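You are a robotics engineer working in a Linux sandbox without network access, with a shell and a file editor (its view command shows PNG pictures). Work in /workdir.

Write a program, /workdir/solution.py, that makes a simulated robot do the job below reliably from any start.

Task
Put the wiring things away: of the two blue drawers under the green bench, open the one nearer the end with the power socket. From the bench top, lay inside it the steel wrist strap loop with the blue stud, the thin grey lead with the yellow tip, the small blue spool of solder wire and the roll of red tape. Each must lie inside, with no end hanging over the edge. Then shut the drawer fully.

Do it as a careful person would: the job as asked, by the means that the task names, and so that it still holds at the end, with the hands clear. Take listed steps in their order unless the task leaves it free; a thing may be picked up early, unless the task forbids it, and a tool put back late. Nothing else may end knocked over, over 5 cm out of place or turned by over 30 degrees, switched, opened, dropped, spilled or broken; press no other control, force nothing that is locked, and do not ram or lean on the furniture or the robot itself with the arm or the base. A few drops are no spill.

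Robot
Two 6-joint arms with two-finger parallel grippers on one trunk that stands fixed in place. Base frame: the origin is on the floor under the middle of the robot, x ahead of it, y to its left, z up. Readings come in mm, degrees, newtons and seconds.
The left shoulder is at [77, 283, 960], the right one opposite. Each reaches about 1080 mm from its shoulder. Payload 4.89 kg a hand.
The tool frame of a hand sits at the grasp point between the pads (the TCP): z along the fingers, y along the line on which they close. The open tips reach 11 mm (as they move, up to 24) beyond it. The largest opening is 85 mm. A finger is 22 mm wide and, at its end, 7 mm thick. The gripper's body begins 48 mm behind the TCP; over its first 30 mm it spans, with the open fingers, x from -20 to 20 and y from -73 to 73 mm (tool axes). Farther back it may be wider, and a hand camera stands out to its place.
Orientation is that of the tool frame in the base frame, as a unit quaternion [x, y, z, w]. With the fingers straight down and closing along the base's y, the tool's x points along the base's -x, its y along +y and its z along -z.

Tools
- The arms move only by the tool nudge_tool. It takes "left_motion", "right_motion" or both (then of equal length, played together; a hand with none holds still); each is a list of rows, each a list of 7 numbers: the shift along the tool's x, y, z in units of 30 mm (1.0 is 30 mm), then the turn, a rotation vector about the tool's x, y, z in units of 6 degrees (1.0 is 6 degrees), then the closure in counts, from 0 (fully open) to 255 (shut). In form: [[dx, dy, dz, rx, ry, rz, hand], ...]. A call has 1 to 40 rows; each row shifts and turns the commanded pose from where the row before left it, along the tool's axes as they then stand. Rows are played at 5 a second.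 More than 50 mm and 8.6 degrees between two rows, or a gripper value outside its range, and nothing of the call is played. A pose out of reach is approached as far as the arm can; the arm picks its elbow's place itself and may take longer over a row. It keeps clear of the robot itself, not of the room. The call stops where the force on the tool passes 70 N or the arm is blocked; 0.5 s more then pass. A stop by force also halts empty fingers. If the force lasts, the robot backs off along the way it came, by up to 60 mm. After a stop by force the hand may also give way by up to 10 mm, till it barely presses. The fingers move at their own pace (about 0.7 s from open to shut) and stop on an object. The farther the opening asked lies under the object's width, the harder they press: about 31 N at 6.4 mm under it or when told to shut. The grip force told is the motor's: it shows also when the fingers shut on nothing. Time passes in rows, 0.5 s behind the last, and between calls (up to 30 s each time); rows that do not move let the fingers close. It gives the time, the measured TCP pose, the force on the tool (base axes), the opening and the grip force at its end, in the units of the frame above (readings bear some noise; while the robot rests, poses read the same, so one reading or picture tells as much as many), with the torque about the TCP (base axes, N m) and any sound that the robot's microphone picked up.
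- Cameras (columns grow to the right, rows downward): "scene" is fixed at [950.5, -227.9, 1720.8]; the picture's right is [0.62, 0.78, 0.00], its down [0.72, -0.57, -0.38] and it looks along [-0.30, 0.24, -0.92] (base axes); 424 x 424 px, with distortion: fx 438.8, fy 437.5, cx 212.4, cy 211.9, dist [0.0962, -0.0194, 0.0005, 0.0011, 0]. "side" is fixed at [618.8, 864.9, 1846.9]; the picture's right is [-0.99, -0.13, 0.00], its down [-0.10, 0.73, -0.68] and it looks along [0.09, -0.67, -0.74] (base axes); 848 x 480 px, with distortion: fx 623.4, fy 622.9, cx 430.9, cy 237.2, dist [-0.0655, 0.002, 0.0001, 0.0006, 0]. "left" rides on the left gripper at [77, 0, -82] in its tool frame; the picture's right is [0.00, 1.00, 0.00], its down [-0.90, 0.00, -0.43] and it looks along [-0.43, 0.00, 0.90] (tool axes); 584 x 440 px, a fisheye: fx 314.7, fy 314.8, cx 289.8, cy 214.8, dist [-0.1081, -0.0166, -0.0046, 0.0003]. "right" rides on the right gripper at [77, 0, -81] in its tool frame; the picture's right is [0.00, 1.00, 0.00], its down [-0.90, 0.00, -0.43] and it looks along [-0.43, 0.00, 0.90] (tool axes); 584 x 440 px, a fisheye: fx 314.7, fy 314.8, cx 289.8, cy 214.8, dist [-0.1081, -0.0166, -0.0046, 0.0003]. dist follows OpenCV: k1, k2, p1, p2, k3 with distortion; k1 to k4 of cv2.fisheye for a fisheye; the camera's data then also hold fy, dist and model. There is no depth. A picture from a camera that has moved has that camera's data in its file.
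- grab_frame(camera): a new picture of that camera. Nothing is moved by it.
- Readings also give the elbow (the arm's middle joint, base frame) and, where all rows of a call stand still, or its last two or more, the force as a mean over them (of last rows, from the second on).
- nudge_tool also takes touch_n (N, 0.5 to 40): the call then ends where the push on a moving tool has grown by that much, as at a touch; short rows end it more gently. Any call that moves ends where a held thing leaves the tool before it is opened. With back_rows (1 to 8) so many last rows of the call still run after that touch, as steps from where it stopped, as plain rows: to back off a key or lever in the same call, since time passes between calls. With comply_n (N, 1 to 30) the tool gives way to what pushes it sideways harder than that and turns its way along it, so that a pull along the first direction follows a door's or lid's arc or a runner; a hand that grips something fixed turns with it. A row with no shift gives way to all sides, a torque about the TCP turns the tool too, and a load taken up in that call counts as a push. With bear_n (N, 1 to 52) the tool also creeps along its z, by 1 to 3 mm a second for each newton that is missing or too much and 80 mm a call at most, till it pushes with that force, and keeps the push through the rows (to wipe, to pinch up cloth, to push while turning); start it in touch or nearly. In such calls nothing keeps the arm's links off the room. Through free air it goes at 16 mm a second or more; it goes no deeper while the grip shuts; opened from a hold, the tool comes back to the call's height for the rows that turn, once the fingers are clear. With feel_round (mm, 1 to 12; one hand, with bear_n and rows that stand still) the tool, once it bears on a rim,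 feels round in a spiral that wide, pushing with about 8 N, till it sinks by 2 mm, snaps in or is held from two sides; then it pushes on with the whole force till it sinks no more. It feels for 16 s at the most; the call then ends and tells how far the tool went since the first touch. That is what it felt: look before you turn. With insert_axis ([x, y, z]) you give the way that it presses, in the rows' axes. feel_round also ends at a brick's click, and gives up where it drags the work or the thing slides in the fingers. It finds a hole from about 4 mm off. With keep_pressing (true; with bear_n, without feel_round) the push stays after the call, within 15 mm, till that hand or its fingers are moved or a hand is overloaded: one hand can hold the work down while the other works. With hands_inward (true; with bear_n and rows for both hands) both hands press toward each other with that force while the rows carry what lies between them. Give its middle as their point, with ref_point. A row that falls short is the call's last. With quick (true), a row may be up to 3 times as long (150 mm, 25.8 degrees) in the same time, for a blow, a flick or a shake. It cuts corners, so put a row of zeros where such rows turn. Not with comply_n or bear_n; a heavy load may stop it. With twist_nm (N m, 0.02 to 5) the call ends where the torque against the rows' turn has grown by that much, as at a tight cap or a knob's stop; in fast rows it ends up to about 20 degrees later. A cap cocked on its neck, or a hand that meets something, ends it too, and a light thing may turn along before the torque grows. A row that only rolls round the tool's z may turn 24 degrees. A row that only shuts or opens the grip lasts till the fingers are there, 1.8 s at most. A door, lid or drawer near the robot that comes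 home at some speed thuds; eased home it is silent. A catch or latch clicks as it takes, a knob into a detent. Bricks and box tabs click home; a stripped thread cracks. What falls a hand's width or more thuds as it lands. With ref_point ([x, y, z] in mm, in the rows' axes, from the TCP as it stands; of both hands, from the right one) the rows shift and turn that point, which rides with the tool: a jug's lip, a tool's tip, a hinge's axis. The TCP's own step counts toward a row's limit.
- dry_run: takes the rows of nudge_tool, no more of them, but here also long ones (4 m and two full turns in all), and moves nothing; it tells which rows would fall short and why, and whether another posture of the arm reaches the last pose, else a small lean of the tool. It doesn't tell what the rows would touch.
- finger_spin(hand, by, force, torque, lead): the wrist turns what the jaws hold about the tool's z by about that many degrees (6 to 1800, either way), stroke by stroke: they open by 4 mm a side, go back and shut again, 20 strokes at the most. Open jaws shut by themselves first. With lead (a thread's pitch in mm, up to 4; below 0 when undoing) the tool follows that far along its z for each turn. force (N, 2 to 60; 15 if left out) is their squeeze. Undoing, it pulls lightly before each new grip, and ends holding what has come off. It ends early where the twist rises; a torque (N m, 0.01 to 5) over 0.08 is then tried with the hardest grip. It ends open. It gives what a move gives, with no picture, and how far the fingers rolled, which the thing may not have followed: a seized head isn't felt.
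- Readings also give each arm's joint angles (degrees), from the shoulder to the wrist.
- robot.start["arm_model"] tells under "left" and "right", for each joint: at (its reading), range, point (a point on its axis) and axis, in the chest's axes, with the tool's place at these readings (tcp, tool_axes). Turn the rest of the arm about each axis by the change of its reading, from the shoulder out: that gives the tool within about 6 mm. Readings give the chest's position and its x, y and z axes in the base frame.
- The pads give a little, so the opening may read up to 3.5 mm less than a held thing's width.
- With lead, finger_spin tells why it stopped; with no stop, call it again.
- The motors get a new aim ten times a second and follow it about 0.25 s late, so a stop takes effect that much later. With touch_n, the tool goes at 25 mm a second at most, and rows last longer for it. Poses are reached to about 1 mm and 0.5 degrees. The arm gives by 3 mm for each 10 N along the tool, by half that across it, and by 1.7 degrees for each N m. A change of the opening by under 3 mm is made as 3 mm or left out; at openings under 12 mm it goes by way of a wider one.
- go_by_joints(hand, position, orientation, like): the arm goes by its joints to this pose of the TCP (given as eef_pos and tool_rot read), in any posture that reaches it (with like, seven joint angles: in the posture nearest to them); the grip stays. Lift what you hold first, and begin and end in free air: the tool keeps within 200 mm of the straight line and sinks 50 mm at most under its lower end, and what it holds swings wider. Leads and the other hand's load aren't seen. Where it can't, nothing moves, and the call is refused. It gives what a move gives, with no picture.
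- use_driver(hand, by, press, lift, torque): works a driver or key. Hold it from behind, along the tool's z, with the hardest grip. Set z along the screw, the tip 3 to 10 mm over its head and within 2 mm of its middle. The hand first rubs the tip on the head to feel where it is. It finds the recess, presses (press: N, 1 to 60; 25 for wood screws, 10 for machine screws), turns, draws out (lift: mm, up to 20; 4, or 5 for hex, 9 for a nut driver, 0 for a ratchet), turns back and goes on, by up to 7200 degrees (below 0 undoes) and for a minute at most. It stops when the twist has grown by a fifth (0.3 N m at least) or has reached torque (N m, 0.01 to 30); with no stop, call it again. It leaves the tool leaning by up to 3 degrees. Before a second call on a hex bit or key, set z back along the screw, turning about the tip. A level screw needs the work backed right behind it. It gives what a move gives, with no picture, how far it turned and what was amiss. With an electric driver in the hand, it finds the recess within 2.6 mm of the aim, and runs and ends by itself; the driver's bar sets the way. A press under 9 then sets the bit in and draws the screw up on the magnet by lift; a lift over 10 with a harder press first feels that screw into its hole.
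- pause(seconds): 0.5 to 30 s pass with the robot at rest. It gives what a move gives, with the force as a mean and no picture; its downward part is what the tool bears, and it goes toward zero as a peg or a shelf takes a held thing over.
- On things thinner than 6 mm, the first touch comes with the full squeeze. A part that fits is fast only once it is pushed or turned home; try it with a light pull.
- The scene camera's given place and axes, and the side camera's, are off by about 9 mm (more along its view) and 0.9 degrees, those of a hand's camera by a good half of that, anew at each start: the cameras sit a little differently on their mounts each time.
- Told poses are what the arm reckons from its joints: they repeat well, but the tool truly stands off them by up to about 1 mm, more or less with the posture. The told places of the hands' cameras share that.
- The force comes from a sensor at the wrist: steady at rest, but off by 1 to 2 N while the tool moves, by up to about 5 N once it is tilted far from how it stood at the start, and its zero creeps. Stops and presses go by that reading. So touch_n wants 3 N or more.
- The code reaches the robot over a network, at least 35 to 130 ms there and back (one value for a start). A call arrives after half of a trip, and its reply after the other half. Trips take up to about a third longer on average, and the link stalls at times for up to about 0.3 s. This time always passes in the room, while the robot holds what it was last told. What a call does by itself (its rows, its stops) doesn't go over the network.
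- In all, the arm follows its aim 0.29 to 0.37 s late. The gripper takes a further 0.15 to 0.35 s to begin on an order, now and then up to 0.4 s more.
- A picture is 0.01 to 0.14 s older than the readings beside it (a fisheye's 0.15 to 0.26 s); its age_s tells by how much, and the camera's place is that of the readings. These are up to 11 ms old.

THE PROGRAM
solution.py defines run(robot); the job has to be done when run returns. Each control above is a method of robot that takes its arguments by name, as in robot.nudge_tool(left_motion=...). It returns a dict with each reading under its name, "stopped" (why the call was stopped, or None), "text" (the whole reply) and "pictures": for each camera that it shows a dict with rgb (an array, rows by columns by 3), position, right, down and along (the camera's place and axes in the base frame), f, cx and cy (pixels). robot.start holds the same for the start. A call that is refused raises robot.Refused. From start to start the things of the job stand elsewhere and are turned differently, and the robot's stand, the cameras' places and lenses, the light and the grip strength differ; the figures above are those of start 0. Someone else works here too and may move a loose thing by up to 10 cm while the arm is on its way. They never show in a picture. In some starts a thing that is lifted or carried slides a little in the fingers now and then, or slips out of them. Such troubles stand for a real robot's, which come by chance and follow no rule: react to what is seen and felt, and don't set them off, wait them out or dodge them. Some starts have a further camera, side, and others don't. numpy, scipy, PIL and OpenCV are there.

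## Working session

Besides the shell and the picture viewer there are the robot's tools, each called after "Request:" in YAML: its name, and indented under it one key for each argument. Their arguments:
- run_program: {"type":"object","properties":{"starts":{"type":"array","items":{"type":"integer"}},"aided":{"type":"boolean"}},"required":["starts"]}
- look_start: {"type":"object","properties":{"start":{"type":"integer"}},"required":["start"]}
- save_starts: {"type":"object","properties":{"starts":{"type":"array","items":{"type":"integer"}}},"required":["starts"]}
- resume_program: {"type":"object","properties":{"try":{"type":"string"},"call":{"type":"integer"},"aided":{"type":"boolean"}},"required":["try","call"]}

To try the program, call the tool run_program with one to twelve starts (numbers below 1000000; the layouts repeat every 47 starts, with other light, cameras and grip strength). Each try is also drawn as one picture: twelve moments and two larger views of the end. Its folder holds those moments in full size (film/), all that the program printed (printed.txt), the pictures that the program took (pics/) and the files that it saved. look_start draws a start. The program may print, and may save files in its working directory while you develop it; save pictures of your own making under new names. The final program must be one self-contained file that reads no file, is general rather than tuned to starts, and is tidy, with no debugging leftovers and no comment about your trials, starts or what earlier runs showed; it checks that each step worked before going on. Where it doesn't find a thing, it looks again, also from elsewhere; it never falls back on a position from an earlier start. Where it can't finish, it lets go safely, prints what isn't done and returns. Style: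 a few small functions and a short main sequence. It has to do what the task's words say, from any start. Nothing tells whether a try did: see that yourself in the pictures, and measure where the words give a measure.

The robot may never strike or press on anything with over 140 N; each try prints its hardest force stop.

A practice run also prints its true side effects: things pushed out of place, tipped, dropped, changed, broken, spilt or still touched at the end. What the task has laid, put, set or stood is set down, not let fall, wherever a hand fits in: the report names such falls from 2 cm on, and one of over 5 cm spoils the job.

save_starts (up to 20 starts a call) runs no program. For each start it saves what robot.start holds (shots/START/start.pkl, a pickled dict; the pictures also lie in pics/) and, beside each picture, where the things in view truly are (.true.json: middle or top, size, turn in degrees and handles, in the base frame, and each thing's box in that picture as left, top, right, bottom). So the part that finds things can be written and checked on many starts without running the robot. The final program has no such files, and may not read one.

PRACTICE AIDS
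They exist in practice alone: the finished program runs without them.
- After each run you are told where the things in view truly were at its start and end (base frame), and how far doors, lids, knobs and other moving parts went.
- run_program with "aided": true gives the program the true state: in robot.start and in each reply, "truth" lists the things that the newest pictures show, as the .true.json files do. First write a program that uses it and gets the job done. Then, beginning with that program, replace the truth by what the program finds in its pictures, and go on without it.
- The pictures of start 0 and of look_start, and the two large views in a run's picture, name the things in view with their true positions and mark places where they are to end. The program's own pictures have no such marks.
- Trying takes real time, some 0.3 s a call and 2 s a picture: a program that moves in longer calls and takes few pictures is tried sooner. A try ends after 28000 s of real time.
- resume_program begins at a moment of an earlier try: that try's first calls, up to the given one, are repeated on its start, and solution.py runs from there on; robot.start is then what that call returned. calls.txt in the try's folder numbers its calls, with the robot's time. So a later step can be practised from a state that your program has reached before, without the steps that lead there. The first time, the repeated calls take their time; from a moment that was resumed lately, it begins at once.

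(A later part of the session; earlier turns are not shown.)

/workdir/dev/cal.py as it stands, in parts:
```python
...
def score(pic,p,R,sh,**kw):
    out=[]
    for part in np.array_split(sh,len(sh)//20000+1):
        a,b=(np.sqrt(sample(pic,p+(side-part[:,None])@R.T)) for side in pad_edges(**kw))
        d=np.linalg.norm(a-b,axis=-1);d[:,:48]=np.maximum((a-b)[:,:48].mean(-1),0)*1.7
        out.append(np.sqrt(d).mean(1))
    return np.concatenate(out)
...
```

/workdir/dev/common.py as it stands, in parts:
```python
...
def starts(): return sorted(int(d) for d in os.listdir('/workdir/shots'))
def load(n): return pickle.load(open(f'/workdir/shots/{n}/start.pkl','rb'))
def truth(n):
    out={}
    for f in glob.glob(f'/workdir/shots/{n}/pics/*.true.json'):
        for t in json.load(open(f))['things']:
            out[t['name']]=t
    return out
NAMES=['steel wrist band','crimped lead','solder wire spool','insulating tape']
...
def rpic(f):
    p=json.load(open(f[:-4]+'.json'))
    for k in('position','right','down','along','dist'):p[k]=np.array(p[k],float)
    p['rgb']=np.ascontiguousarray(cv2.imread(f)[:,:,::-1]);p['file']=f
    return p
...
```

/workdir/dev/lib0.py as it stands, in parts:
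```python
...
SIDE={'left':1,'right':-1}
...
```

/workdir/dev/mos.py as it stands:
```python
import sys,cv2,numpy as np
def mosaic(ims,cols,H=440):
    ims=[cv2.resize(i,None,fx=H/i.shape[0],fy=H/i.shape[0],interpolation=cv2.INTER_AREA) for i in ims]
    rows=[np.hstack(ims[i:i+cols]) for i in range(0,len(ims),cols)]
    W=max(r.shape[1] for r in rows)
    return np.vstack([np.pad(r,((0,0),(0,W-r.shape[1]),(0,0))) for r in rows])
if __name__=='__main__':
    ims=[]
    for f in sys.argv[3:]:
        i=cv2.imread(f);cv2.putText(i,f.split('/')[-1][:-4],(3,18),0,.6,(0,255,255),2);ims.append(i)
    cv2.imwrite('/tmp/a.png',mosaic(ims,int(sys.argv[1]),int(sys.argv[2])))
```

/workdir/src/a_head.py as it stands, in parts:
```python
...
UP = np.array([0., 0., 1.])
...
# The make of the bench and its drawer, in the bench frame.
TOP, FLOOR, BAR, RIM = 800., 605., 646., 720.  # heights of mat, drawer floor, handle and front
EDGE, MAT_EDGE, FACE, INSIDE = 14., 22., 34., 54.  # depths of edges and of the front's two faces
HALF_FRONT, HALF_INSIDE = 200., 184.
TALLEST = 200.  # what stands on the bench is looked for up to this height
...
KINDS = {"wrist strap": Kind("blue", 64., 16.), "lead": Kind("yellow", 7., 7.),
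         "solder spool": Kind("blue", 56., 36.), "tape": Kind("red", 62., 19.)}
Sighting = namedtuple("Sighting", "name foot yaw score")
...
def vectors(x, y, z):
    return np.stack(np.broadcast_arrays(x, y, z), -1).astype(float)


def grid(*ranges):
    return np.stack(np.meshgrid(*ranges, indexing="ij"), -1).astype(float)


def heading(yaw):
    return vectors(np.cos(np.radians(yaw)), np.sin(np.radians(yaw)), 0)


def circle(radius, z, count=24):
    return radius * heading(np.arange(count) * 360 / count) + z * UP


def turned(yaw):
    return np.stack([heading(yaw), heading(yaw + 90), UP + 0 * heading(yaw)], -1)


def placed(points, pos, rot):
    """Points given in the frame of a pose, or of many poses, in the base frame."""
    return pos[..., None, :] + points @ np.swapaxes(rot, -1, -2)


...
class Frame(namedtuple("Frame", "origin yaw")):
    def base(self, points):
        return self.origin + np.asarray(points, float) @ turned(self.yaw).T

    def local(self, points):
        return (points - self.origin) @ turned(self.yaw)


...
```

View /tmp/a.png

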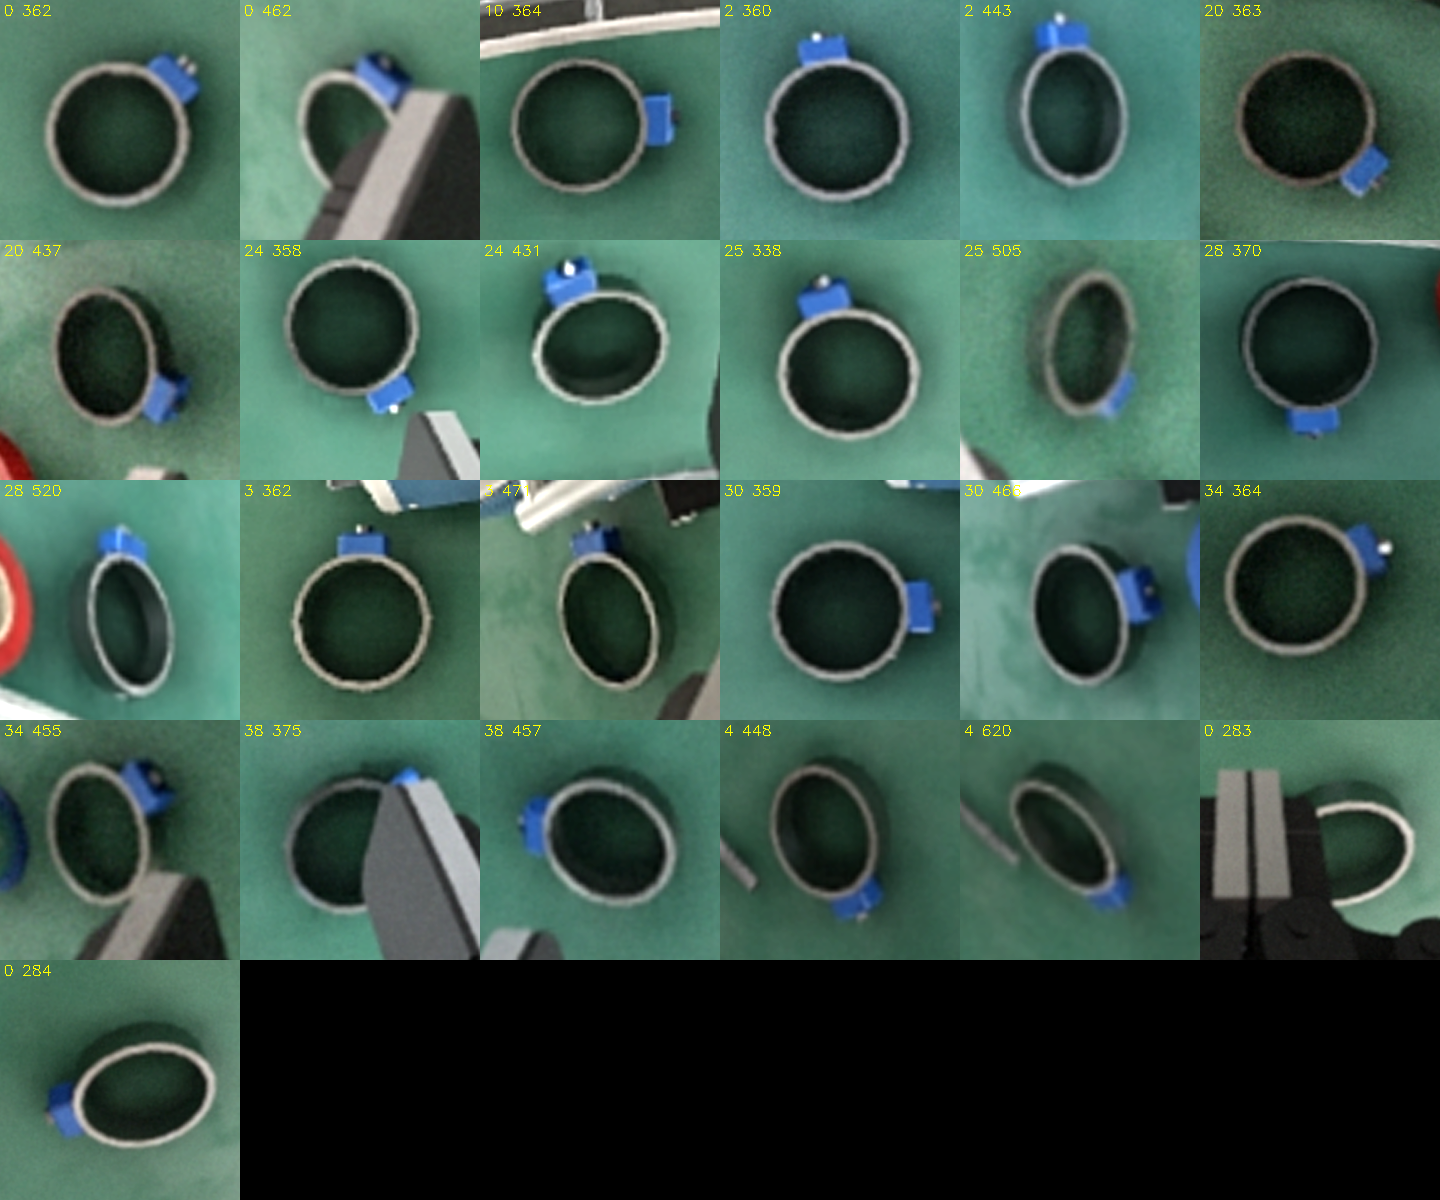

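```bash
cd /workdir && cat > src/b_view.py <<'E'


# ---------------------------------------------------------------- pictures

def ramp(values, zero, one):
    return np.clip((values - zero) / (one - zero), 0, 1)


def best_fit(score, guesses, steps):
    """The best of the guesses (rows of numbers), bettered on ever finer grids, and its score."""
    guesses = guesses.reshape(-1, len(steps))
    parts = np.array_split(guesses, len(guesses) // 4000 + 1)
    best = guesses[np.concatenate([score(part) for part in parts]).argmax()]
    around = grid(*[np.arange(-3, 4) * step for step in steps]).reshape(-1, len(steps))
    for scale in (1, .5, .25):
        scores = score(best + scale * around)
        weights = np.exp(100 * (scores / max(scores.max(), 1e-9) - 1))
        best = best + scale * np.average(around, 0, weights)
    return best, scores.max()


class View:
    """A hand camera's picture, split into layers of colour that can be read at points in space."""

    def __init__(self, picture, mount_error=(0, 0, 0), gain=1.):
        self.picture = picture
        self.axes = np.array([picture["right"], picture["down"], picture["along"]], float)
        self.origin = picture["position"] + mount_error @ self.axes
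        self.rgb = cv2.GaussianBlur(np.float32(picture["rgb"]), (0, 0), .8) * gain + 4
        r, g, b = np.moveaxis(np.log(self.rgb), -1, 0)
        mat = ramp(np.hypot(r - g + .44, b - g + .17), .32, .16)
        self.layers = {"mat": mat, "not mat": 1 - mat, "light": 2 * r,
                       "blue": ramp(np.minimum(b - g, b - r - .25), .03, .25),
                       "red": ramp(np.minimum(r - g, r - b), .25, .75),
                       "yellow": ramp(np.minimum(r - b, g - b), .3, .6)}

    def pixels(self, points):
        lens = self.picture
        x, y, z = np.moveaxis(np.float32((points - self.origin) @ self.axes.T), -1, 0)
        radius = np.hypot(x, y) + 1e-6
        angle = np.arctan2(radius, z)
        scale = angle / radius * np.polyval([*lens["dist"][::-1], 1], angle ** 2)
        pixels = [lens["cy"] + lens["fy"] * scale * y, lens["cx"] + lens["f"] * scale * x]
        return np.where(angle < 1.1, pixels, -1)

    def read(self, layer, points):
        image = self.layers[layer] if isinstance(layer, str) else layer
        return ndimage.map_coordinates(image, self.pixels(points), order=1, cval=np.nan)

    def contrast(self, layer, inner, outer):
        """The share of the pairs of points where the layer shows at the inner one alone."""
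        step = np.nan_to_num(self.read(layer, inner) - self.read(layer, outer))
        return np.maximum(np.clip(step, -1, 1).mean(-1), 0)


def calibrate(picture, pos, rot):
    """How a hand camera sits off its told place, by the open pads, and its tint, by the mat."""
    view = View(picture)
    edges = [((11, 44.4, -26.3), (11, 44.4, 8.4), (0, .6, 0)),
             ((11, 49.6, -26.3), (11, 49.6, -3.6), (0, -.6, 0)),
             ((11, 44.4, -26.3), (11, 49.6, -26.3), (0, 0, .8)),
             ((11, 44.4, 8.4), (11, 49.6, 8.4), (0, 0, 1)),
             ((11, 42.6, 10.8), (-10.2, 42.6, 10.8), (0, 0, 1.5)),
             ((-10.2, 42.6, -26.3), (-10.2, 42.6, 10.8), (0, .7, 0))]
    sides = [np.vstack([(np.linspace(a, b, 8)[1:-1] + np.multiply(sign, across)) * [1, finger, 1]
                        for a, b, across in edges for finger in (1, -1)]) for sign in (1, -1)]
    red = np.sqrt(view.rgb[..., 0])

    def sharpness(errors):
        inner, outer = (view.read(red, placed(side, pos - errors @ view.axes, rot))
                        for side in sides)
        on_finger, on_background = np.split(inner - outer, 2, -1)
        return np.mean(np.sqrt(np.maximum(on_finger, 0)) + np.sqrt(abs(on_background)), -1)

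    error, _ = best_fit(sharpness, grid(range(-18, 19), range(-18, 19), range(-24, 25, 2)),
                        (.4, .4, .8))
    mat = view.rgb[view.layers["mat"] > .5]
    return error, [64, 100, 84] / np.median(mat, 0) if len(mat) > 1000 else 1.
E
cat > dev/off.py <<'E'
import sys,glob,time,os,pickle
sys.path.insert(0,'/workdir/dev')
import common
from common import load,truth,rpic,NAMES,starts
from mos import mosaic
for f in sorted(glob.glob('/workdir/src/*.py')): exec(compile(open(f).read(),f,'exec'))
np.set_printoptions(precision=1,suppress=True,linewidth=170)
TRUE=dict(zip(KINDS,NAMES))
def spose(s,h): return np.array(s[h+'_eef_pos']),Rotation.from_quat(s[h+'_tool_rot']).as_matrix()
def cal(n,fresh=False):
    f=f'/tmp/cal_{n}.pkl'
    if fresh or not os.path.exists(f):
        s=load(n);pickle.dump({h:calibrate(s['pictures'][h],*spose(s,h)) for h in SIDE},open(f,'wb'))
    return pickle.load(open(f,'rb'))
def tframe(n):
    t=truth(n%47);d=t['links drawer'];h=np.array(d['handles'][0]);c=np.array(d['centre'])
    return Frame(h*[1,1,0],np.degrees(np.arctan2(*(c-h)[1::-1])))
def view(f):
    n=int(f.split('start')[1].split('/')[0]);return View(rpic(f),*cal(n)[f[:-4].split('_')[-1]])
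def views(d): return [view(f) for f in sorted(glob.glob(d+'/pics/*t.png'))]
def ortho(v,P):
    r,c=v.pixels(P);return cv2.remap(np.clip(v.picture['rgb'],0,255).astype('u1'),c.astype('f4'),r.astype('f4'),cv2.INTER_CUBIC)[:,:,::-1].copy()
def mark(im,v,P,col=(0,255,255),k=1):
    for r,c in v.pixels(np.reshape(P,(-1,3))).T: cv2.circle(im,(int(round((c+.5)*k-.5)),int(round((r+.5)*k-.5))),1,col,-1)
E
cat > /tmp/t.py <<'E'
import sys;sys.path.insert(0,'/workdir/dev')
from off import *
old=np.load('/tmp/cal.npy');D=[];t=time.time()
for n in starts():
    s=load(n);c=cal(n,True)
    for i,h in enumerate(SIDE):
        D.append(c[h][0]@View(s['pictures'][h]).axes@spose(s,h)[1]-old[2*n+i,:3])
D=np.array(D);np.set_printoptions(precision=2);print(D.mean(0),D.std(0),abs(D).max(0),(time.time()-t)/94)
E
python /tmp/t.py
```

```text
[nan nan nan] [nan nan nan] [nan nan nan] 0.3563646915111136
```

```bash
cd /workdir && sed -i 's/np.split(inner - outer, 2, -1)/np.split(np.nan_to_num(inner - outer), 2, -1)/' src/b_view.py && python /tmp/t.py
```

```text
[ 0.03  0.01 -0.05] [0.06 0.06 0.11] [0.15 0.14 0.35] 0.3797088531737632
```

```bash
cd /workdir && cat > /tmp/t.py <<'E'
import sys;sys.path.insert(0,'/workdir/dev')
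from off import *
d='/workdir/data/007_start0/pics/';t=truth(0);F=tframe(0);ims=[]
def o(f,fr,xs,ys,z,k,g):
    v=view(d+f+'.png');P=fr.base(grid(np.arange(*xs,1/k),np.arange(*ys,1/k),[z])[:,:,0]).transpose(1,0,2)
    im=cv2.convertScaleAbs(ortho(v,P),alpha=1.4)
    for x in range(xs[0]//g*g,xs[1],g):
        X=int((x-xs[0])*k);im[::3,max(X,0)]=(0,255,255);cv2.putText(im,str(x),(X+2,12),0,.4,(0,255,255))
    for y in range(ys[0]//g*g,ys[1],g):
        Y=int((y-ys[0])*k);im[max(Y,0),::3]=(0,255,255);cv2.putText(im,str(y),(2,Y+12),0,.4,(0,255,255))
    return im
T=lambda n:Frame(np.array(t[n]['centre'])*[1,1,0],t[n]['yaw'])
a=[o('093_right',T(NAMES[1]),(-80,80),(-50,50),805,4,20),o('051_right',T(NAMES[0]),(-50,50),(-50,50),816,4,20),o('029_left',T(NAMES[3]),(-50,50),(-50,50),819,4,20)]
D=Frame(F.base([-312.9,0,0]),F.yaw)
b=[o('027_left',D,(0,460),(-230,230),605,1.6,50),o('027_left',D,(0,460),(-230,230),705,1.6,50)]
A,B=np.hstack(a),np.hstack(b);W=max(A.shape[1],B.shape[1])
cv2.imwrite('/tmp/a.png',np.vstack([np.pad(x,((0,0),(0,W-x.shape[1]),(0,0))) for x in (A,B)]))
E
python /tmp/t.py
```

```text
(no output)
```

View /tmp/a.png

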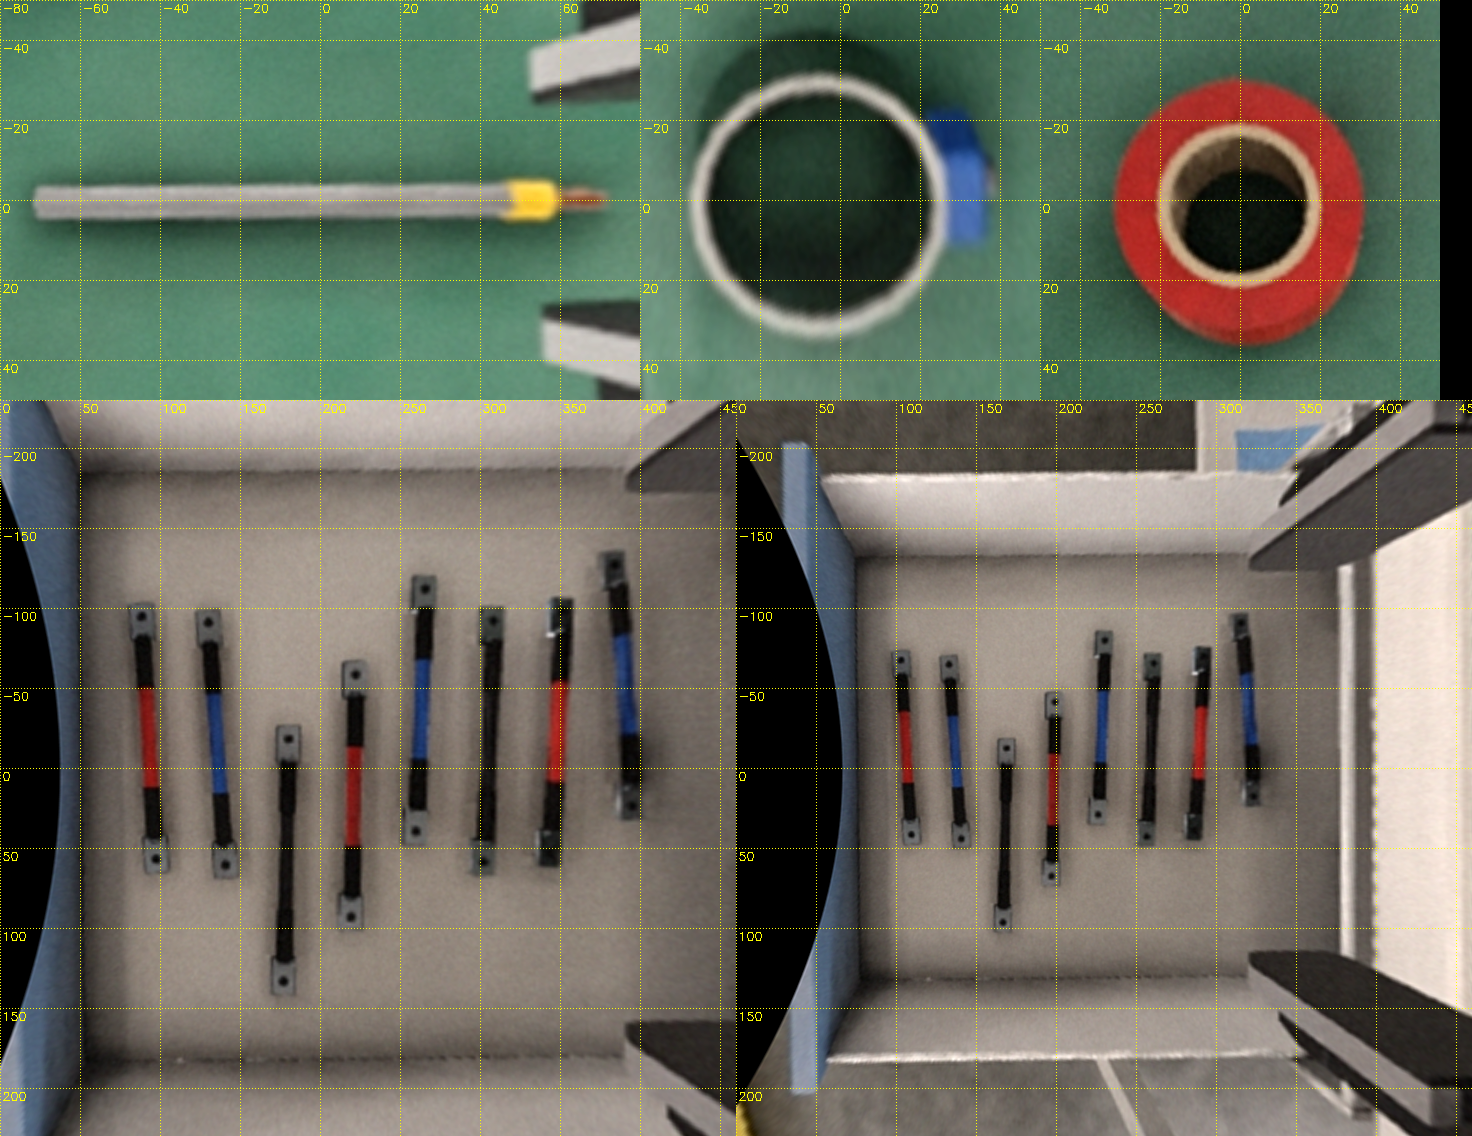

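```bash
cd /workdir && cat >> dev/off.py <<'E'
def oview(v,fn,xs,ys,k,g,alpha=1.4):
    G=grid(np.arange(*xs,1/k),np.arange(*ys,1/k)).transpose(1,0,2)
    im=cv2.convertScaleAbs(ortho(v,fn(G[...,0],G[...,1])),alpha=alpha)
    for x in range(xs[0]//g*g,xs[1],g):
        X=int((x-xs[0])*k);im[::3,max(X,0)]=(0,255,255);cv2.putText(im,str(x),(X+2,12),0,.4,(0,255,255))
    for y in range(ys[0]//g*g,ys[1],g):
        Y=int((y-ys[0])*k);im[max(Y,0),::3]=(0,255,255);cv2.putText(im,str(y),(2,Y+12),0,.4,(0,255,255))
    return im
def show(*rows):
    rows=[np.hstack([np.pad(i,((0,max(j.shape[0] for j in r)-i.shape[0]),(0,2),(0,0))) for i in r]) for r in rows];W=max(r.shape[1] for r in rows)
    cv2.imwrite('/tmp/a.png',np.vstack([np.pad(x,((0,2),(0,W-x.shape[1]),(0,0))) for x in rows]))
E
cat > /tmp/t.py <<'E'
import sys;sys.path.insert(0,'/workdir/dev')
from off import *
r=[]
for n in (0,3):
    F=tframe(n);v=views(f'/workdir/data/006_start{n}')[2]
    r.append(oview(v,lambda a,b:F.base(vectors(34,a,b)),(-240,240),(540,820),1.7,20))
F=tframe(0);d='/workdir/data/007_start0/pics/'
s=[oview(view(d+'046_left.png'),lambda a,b:F.base(vectors(a-312.9,b,z)),(0,100),(120,230),3,20) for z in (705,710,715)]
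s+=[oview(view(d+f+'.png'),lambda a,b:F.base(vectors(a,b+vv,800)),(-10,50),(-55,55),3,10) for f,vv in (('029_left',0),('093_right',-350),('027_left',0))]
show(r,s)
E
python /tmp/t.py
```

```text
(no output)
```

View /tmp/a.png

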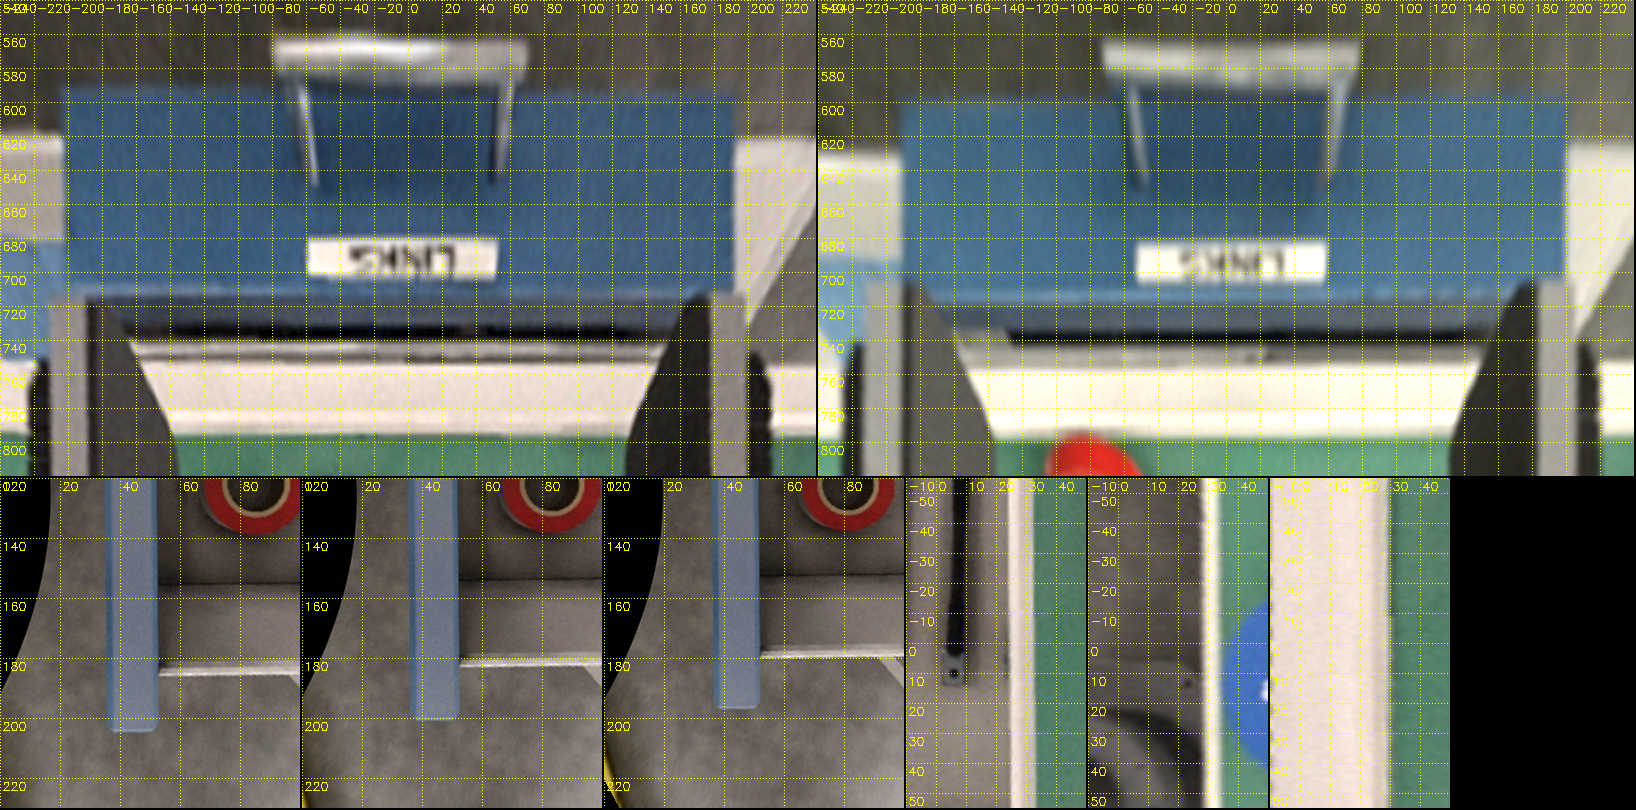

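```bash
cd /workdir && python - <<'E'
s=open('src/a_head.py').read()
s=s.replace("800., 605., 646., 720.","800., 605., 646., 711.").replace("14., 22., 34., 54.","25., 32., 35., 52.").replace("= 200., 184.","= 198., 184.")
open('src/a_head.py','w').write(s)
E
cat > src/c_find.py <<'E'


# ---------------------------------------------------------------- finding

def find_edge(views):
    """A frame like the bench's, set by the mat's front edge but level with the robot."""
    line = vectors(MAT_EDGE, np.arange(-700, 701, 20), TOP)

    def step(guesses, depths):
        yaw, distance = guesses.T
        sides = [placed(np.vstack([line + [sign * depth, 0, 0] for depth in depths]),
                        distance[:, None] * heading(yaw), turned(yaw)) for sign in (1, -1)]
        return sum(view.contrast("mat", *sides) for view in views)

    rough, _ = best_fit(lambda guesses: step(guesses, (25, 100)),
                        grid(range(-80, 81, 4), range(250, 1200, 25)), (1.5, 10))
    (yaw, distance), score = best_fit(lambda guesses: step(guesses, (2, 5, 10)), rough, (.7, 3))
    return Frame(distance * heading(yaw), yaw) if score > .1 else None


def find_drawer(view, edge):
    """The bench frame, set by the blue, labelled front nearest the socket's (left) end."""
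    ends = grid([FACE], [-1, 1], range(610, 700, 8)).reshape(-1, 3)
    label = grid([FACE], [-1, 1], (689, 693, 697)).reshape(-1, 3)

    def fit(guesses):
        def at(points, half):
            return edge.base(points * [1, half, 1] + guesses[:, None] * [0, 1, 0])
        return np.mean([view.contrast("blue", at(ends, HALF_FRONT - d), at(ends, HALF_FRONT + d))
                        * view.contrast("blue", at(label, 56 + d), at(label, 56 - d))
                        for d in (2, 5, 10)], 0)

    along = grid(range(900, -600, -3))
    fronts = along[fit(along) > .2]
    if not len(fronts):
        return None
    return Frame(edge.base([0, *best_fit(fit, fronts[:6], (1,))[0], 0]), edge.yaw)


def likeness(view, name, feet, yaws):
    """How well the view shows the thing lying at each of these places, from 0 to 1."""
    colour, width, height = KINDS[name]
    radius = width / 2

    def contrast(layer, inner, outer):
        return view.contrast(layer, *(placed(side, feet, turned(yaws)) for side in (inner, outer)))

    if name == "lead":
        sides = [contrast("not mat", vectors(range(-64, 42, 7), 1.5 * side, 4),
                          vectors(range(-64, 42, 7), 7.5 * side, 4)) for side in (-1, 1)]
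        tip = contrast(colour, circle(2.5, 4, 8) + [TIP, 0, 0], circle(9, 4, 8) + [TIP, 0, 0])
        return np.cbrt(sides[0] * sides[1] * tip)
    if name == "wrist strap":
        rim = [contrast("light", circle(radius - 1.7, height), circle(radius + out, height))
               for out in (-6, 3)]
        stud = contrast(colour, circle(3, 14, 8) + [STUD, 0, 0], circle(22, 14, 8) + [STUD, 0, 0])
        return (.7 * rim[0] + .3 * rim[1]) * np.sqrt(stud)
    around = circle(1, 0, 36)
    outline = feet[:, None] + height * ((view.origin - feet) @ around.T < radius)[..., None] * UP
    return view.contrast(colour, outline + (radius - 2.5) * around, outline + (radius + 2.5) * around)


def sight(view, name, places):
    """The best sighting of the thing on a level surface, given as points about 4 mm apart."""
    colour, width, height = KINDS[name]
    mark, clear, turn = {"lead": (TIP, 16, 3), "wrist strap": (STUD, 24, 6),
                         "solder spool": (20, 70, 60), "tape": (25, 70, 60)}[name]
    places = places[view.read(colour, places + (height - 2) * UP) > .4]
    around = view.read(colour, places[:, None] + circle(clear, height, 12))
    places = places[np.nansum(around, -1) < 4]
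    if not len(places):
        return Sighting(name, None, 0., 0.)
    yaws, level = np.arange(0, 360, turn), places[0, 2]
    feet = places[:, None] - mark * heading(yaws)
    (x, y, yaw), score = best_fit(
        lambda guess: likeness(view, name, vectors(*guess.T[:2], level), guess[:, 2]),
        vectors(feet[..., 0], feet[..., 1], yaws), (1.5, 1.5, 1.5))
    return Sighting(name, np.array([x, y, level]), yaw, score)
E
sed -i 's/^Sighting = .*/STUD, TIP = 37., 53.  # from the middle of the strap to its stud, and of the lead to its yellow tip\n&/' src/a_head.py
cat > /tmp/t.py <<'E'
import sys;sys.path.insert(0,'/workdir/dev')
from off import *
E=[];t0=time.time()
for n in starts():
    s=load(n);F=tframe(n);V=[View(s['pictures'][h],*cal(n)[h]) for h in SIDE]
    e=find_edge(V)
    if e is None:print(n,'none');continue
    E.append([n,e.yaw-F.yaw,e.local(F.origin)[0]])
E=np.array(E);print(E.mean(0),E.std(0),abs(E).max(0),(time.time()-t0)/47)
for d in sorted(glob.glob('/workdir/data/006*')):
    n=int(d.split('start')[1]);F=tframe(n);V=views(d);t=truth(n);t0=time.time()
    e=find_edge(V);f=find_drawer(V[2],e)
    print(n,'edge %.2f'%(e.yaw-F.yaw),None if f is None else F.local(f.origin),'%.1fs'%(time.time()-t0))
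    places=F.base(grid(range(30,700,4),range(-800,560,4),[TOP]).reshape(-1,3))
    for name in KINDS:
        T=t.get(TRUE[name]);t0=time.time()
        if T is None:continue
        c=np.array(T['centre'])-5*(name=='wrist strap')*heading(T['yaw'])
        S=[sight(v,name,places) for v in V]
        print('   %-12s'%name,' '.join('     -    ' if s.foot is None else '%.2f:%-5.1f'%(s.score,min(99,np.linalg.norm((s.foot-c)[:2]))) for s in S),'%.1fs'%(time.time()-t0))
E
python /tmp/t.py
```

```text
[23.  -0.  -0.6] [13.6  0.3  2. ] [46.   1.1  5.3] 0.09070889493252368
0 edge -0.13 [ 2.5 -4.8  0. ] 0.3s
   wrist strap  0.34:99.0  0.72:6.8   0.34:99.0  0.79:4.5   0.46:5.6   0.98:2.2   0.70:4.9   0.59:1.5   1.00:1.3   1.7s
   lead         0.12:99.0  0.69:4.1   0.09:99.0  0.71:14.2  0.11:99.0  0.69:2.6   0.99:2.3   0.99:2.7   0.56:3.0   0.3s
   solder spool 0.63:8.6   0.97:3.5   0.49:5.7   0.68:7.0   0.34:99.0  0.26:99.0  1.00:2.5   0.99:2.5   0.46:99.0  0.4s
   tape         0.99:4.3   0.57:5.1   0.96:4.1   1.00:2.9   0.45:5.2   0.97:3.4   0.60:4.7   0.16:99.0  0.23:3.2   0.1s
10 edge 0.05 [ 2.2 -0.7  0. ] 0.3s
   wrist strap  0.94:1.5   0.22:99.0  0.95:0.9   1.00:1.0   0.32:99.0  0.90:1.8   0.48:10.5  0.30:99.0  0.28:99.0  1.6s
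   lead         0.08:99.0  0.78:4.0   0.08:99.0  0.46:3.0   0.60:4.1   0.92:1.1   0.98:5.3   1.00:4.0   1.00:3.1   0.3s
   solder spool 0.38:99.0  0.77:14.3  0.30:99.0  0.41:99.0  0.87:3.0   1.00:1.0   0.28:99.0  0.97:5.4   1.00:4.0   0.4s
   tape         0.81:1.7   0.73:7.9   0.95:1.5   0.99:1.4   0.21:99.0  0.99:0.8   0.83:7.1   0.49:4.3   0.90:4.5   0.1s
2 edge 0.13 [-0.1 -2.   0. ] 0.3s
   wrist strap  0.29:99.0  0.34:5.0   0.23:99.0  0.60:2.6   0.63:7.6   0.96:5.4   0.93:2.6   0.91:2.3   1.00:1.0   2.6s
   lead         0.44:1.9   0.88:3.6        -     0.73:1.6   0.15:99.0  0.20:99.0  0.99:1.1   0.98:2.8   0.85:2.5   0.2s
   solder spool 0.37:99.0  0.79:3.7   0.26:99.0  0.59:0.7   0.48:10.8  0.92:6.3   1.00:1.8   1.00:1.2   1.00:1.2   0.5s
   tape         1.00:4.5   0.32:2.3        -     1.00:3.4   0.28:2.0   0.14:99.0  0.28:2.3   0.16:99.0  0.14:11.8  0.1s
20 edge 0.01 [-0.3 -1.4  0. ] 0.3s
   wrist strap  0.35:99.0  0.47:2.3   0.28:99.0  0.56:6.6   0.66:0.4   0.87:2.2   0.82:1.1   0.85:2.8   0.90:1.3   2.2s
   lead         0.30:12.6  0.89:1.8   0.39:12.3  0.45:9.3   0.06:99.0  0.15:99.0  1.00:1.8   0.90:1.6   0.54:3.6   0.3s
   solder spool 0.81:8.9   0.26:99.0  0.33:99.0  0.95:6.1   0.34:99.0  1.00:2.1   0.99:0.7   0.32:2.3   1.00:0.9   0.5s
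   tape         0.47:8.6   0.10:99.0  0.44:10.4  0.87:7.3   0.15:99.0  1.00:2.4   0.29:2.7   0.54:2.5   0.99:1.8   0.1s
24 edge 0.13 [ 5.3 -0.9  0. ] 0.3s
   wrist strap  0.32:99.0  0.31:7.3   0.31:99.0  0.63:8.4   0.38:99.0  0.74:3.7   0.98:4.1   0.75:3.3   0.95:3.4   1.9s
   lead              -     0.06:99.0       -     0.76:17.0  0.74:5.4   0.99:2.2   0.95:5.4   1.00:3.2   1.00:4.0   0.2s
   solder spool 0.78:7.3   0.99:5.0   0.67:7.1   0.87:5.0   0.33:99.0  0.58:5.3   1.00:3.3   0.22:99.0  0.58:3.7   0.5s
   tape         0.99:5.8   0.42:5.3   0.89:6.6   1.00:4.3   0.54:5.4   0.99:4.6   0.41:4.3   0.16:99.0  0.14:99.0  0.1s
25 edge 0.13 [ 2.1 -3.8  0. ] 0.2s
   wrist strap  0.36:8.4   1.00:0.8   0.25:99.0  0.78:4.3   0.77:6.0   0.96:3.8   1.1s
   lead         0.10:99.0  1.00:1.2   0.60:7.0   0.79:10.3  0.76:3.1   0.98:2.8   0.1s
   solder spool 0.38:99.0  0.30:2.7   0.23:99.0  0.38:99.0  0.41:99.0  0.38:99.0  0.3s
   tape         0.87:5.2   0.19:2.4   0.57:6.1   0.99:4.8   0.99:2.7   0.99:2.8   0.1s
28 edge 0.21 [ 0.6 -2.9  0. ] 0.3s
   wrist strap  0.30:1.6   0.93:2.3   0.67:2.5   0.56:1.3   0.60:0.5   0.91:0.9   0.99:5.0   0.31:99.0  0.34:99.0  1.7s
   lead         0.25:1.9   0.18:99.0       -     0.38:2.2   0.65:1.5   0.76:1.3   1.00:6.3   0.87:1.4   0.98:3.1   0.3s
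   solder spool 0.33:99.0  0.21:99.0  0.31:99.0  0.33:99.0  0.30:99.0  0.37:1.6   0.48:8.2   0.89:3.9   0.84:3.9   0.4s
   tape         0.56:1.8   0.93:5.4   0.47:2.0   0.76:1.5   0.88:0.8   0.98:0.5   0.94:6.5   0.15:99.0  0.15:99.0  0.1s
3 edge 0.21 [1.9 3.  0. ] 0.3s
   wrist strap  0.33:99.0  0.23:5.3   0.29:99.0  0.35:99.0  0.67:1.2   0.97:1.4   0.25:99.0  0.93:2.9   1.00:0.6   1.7s
   lead         0.10:99.0  1.00:3.8   0.09:99.0  0.10:99.0  0.06:99.0  0.43:7.4   1.00:3.2   0.23:99.0  0.17:99.0  0.4s
   solder spool 0.38:99.0  0.26:99.0  0.43:5.5   0.42:99.0  0.44:1.6   1.00:1.3   0.83:1.4   0.22:99.0  1.00:0.5   0.4s
   tape         0.95:3.3   0.62:1.2   0.94:3.5   0.98:3.8   0.25:0.7   0.43:0.9   0.71:1.8   0.16:99.0  0.17:99.0  0.1s
30 edge 0.16 [ 2.8 -2.8  0. ] 0.3s
   wrist strap  0.35:99.0  0.62:4.9   0.36:99.0  0.51:6.5   0.50:4.2   1.00:2.6   0.74:3.1   0.87:1.1   1.00:0.4   1.8s
   lead         0.57:8.5   0.95:7.0   0.11:99.0  0.53:6.1   0.17:99.0  0.72:1.4   0.98:2.8   0.08:99.0  1.00:1.9   0.3s
   solder spool 0.50:99.0  0.51:3.3   0.27:99.0  0.51:6.2   0.69:4.7   0.88:3.6   0.66:1.7   0.98:1.2   0.95:0.6   0.4s
   tape         0.99:2.6   0.80:0.3   0.98:1.6   0.99:3.3   0.56:0.5   0.91:1.6   0.69:1.3   0.16:99.0  0.88:3.7   0.1s
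34 edge -0.13 [ 3.6 -0.8  0. ] 0.3s
   wrist strap  0.32:99.0  0.50:11.1  0.27:99.0  0.39:4.6   0.36:99.0  0.97:1.2   0.53:9.5   0.93:1.9   1.00:4.6   1.8s
   lead         0.76:6.9   0.90:5.9   0.06:99.0  0.88:5.3   0.14:99.0  0.09:99.0  1.00:6.2   0.98:3.6   1.00:4.6   0.4s
   solder spool 0.42:1.7   0.66:15.3  0.24:99.0  0.46:99.0  0.58:1.4   1.00:0.5   0.30:99.0  0.92:2.8   1.00:4.6   0.4s
   tape         1.00:0.9   0.42:12.2  0.61:1.7   1.00:1.5   0.69:0.8   0.15:99.0  0.36:11.9  0.16:99.0  0.33:2.9   0.1s
38 edge -0.02 [2.5 0.8 0. ] 0.3s
   wrist strap  0.22:2.1   0.99:1.8   0.35:99.0  0.36:99.0  0.53:3.7   0.85:3.9   0.89:2.3   0.89:2.0   0.48:2.6   1.9s
   lead         0.52:2.4   1.00:1.4   0.56:2.7   0.55:2.4   0.75:1.5   0.99:2.4   0.98:4.6   0.48:2.0   0.99:2.1   0.4s
   solder spool 0.31:99.0  0.88:1.6   0.27:99.0  0.41:99.0  0.42:99.0  0.36:99.0  0.76:5.5   0.49:3.2   1.00:1.6   0.4s
   tape         0.77:1.7   0.85:1.3   0.99:1.0   0.99:1.8   0.69:3.1   1.00:2.6   0.67:3.9   0.16:99.0  0.16:99.0  0.1s
4 edge 0.27 [ 0.3 -2.8  0. ] 0.3s
   wrist strap  0.71:4.8   0.26:99.0  0.82:2.7   0.97:5.6   0.86:5.7   0.97:2.6   0.93:9.6   0.33:99.0  0.94:4.5   1.7s
   lead         0.45:6.8   0.99:5.6   0.09:99.0  0.80:9.6   0.14:99.0  0.85:3.6   1.00:5.3   0.76:4.9   0.99:3.0   0.4s
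   solder spool 0.37:99.0  0.74:13.6  0.32:99.0  0.40:99.0  0.96:5.1   1.00:3.0   0.31:99.0  0.91:6.6   1.00:3.8   0.4s
   tape         0.94:4.5   0.37:16.5  0.69:10.9  1.00:5.1   1.00:1.8   0.29:2.1   0.34:15.6  0.16:99.0  0.68:9.6   0.1s
```

```bash
cd /workdir && sed -i 's/25., 32., 35., 52./25., 33.5, 35., 52./' src/a_head.py && cat > /tmp/t.py <<'E'
import sys;sys.path.insert(0,'/workdir/dev')
from off import *
ims=[]
for d in sorted(glob.glob('/workdir/data/006*')):
    n=int(d.split('start')[1]);F=tframe(n);V=views(d);t=truth(n);t0=time.time()
    P=F.base(grid(range(42,640,5),range(-780,460,5),np.arange(TOP+5,TOP+TALLEST,5)))
    occ=np.ones(P.shape[:3],bool)
    for v in V: occ[occ]=~(v.read('mat',P[occ])>.5)
    lab,_=ndimage.label(occ,np.ones((3,3,3)));keep=np.isin(lab,np.unique(lab[:,:,0]))&occ
    for o in (keep,):
        H=(o*np.arange(1,o.shape[2]+1)).max(-1)
        im=cv2.applyColorMap((H*255/o.shape[2]).astype('u1'),cv2.COLORMAP_JET);im[H==0]=0
        im=cv2.resize(im[::-1,::-1],None,fx=2.3,fy=2.3,interpolation=cv2.INTER_NEAREST);cv2.putText(im,str(n),(3,18),0,.6,(255,255,255),2);ims.append(im)
    print(n,time.time()-t0,occ.sum(),keep.sum())
show(*[ims[i:i+3] for i in range(0,12,3)])
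E
python /tmp/t.py
```

```text
0 0.5055606365203857 241185 236641
10 0.3957233428955078 216113 210121
2 0.42920541763305664 244117 237574
20 0.4187653064727783 223960 216735
24 0.43651628494262695 234754 229742
25 0.3639869689941406 522526 522265
28 0.48019909858703613 305965 297866
3 0.383652925491333 215319 211159
30 0.38391995429992676 225641 222749
34 0.4192667007446289 237342 230537
38 0.4283466339111328 285851 281168
4 0.4107186794281006 211739 205961
```

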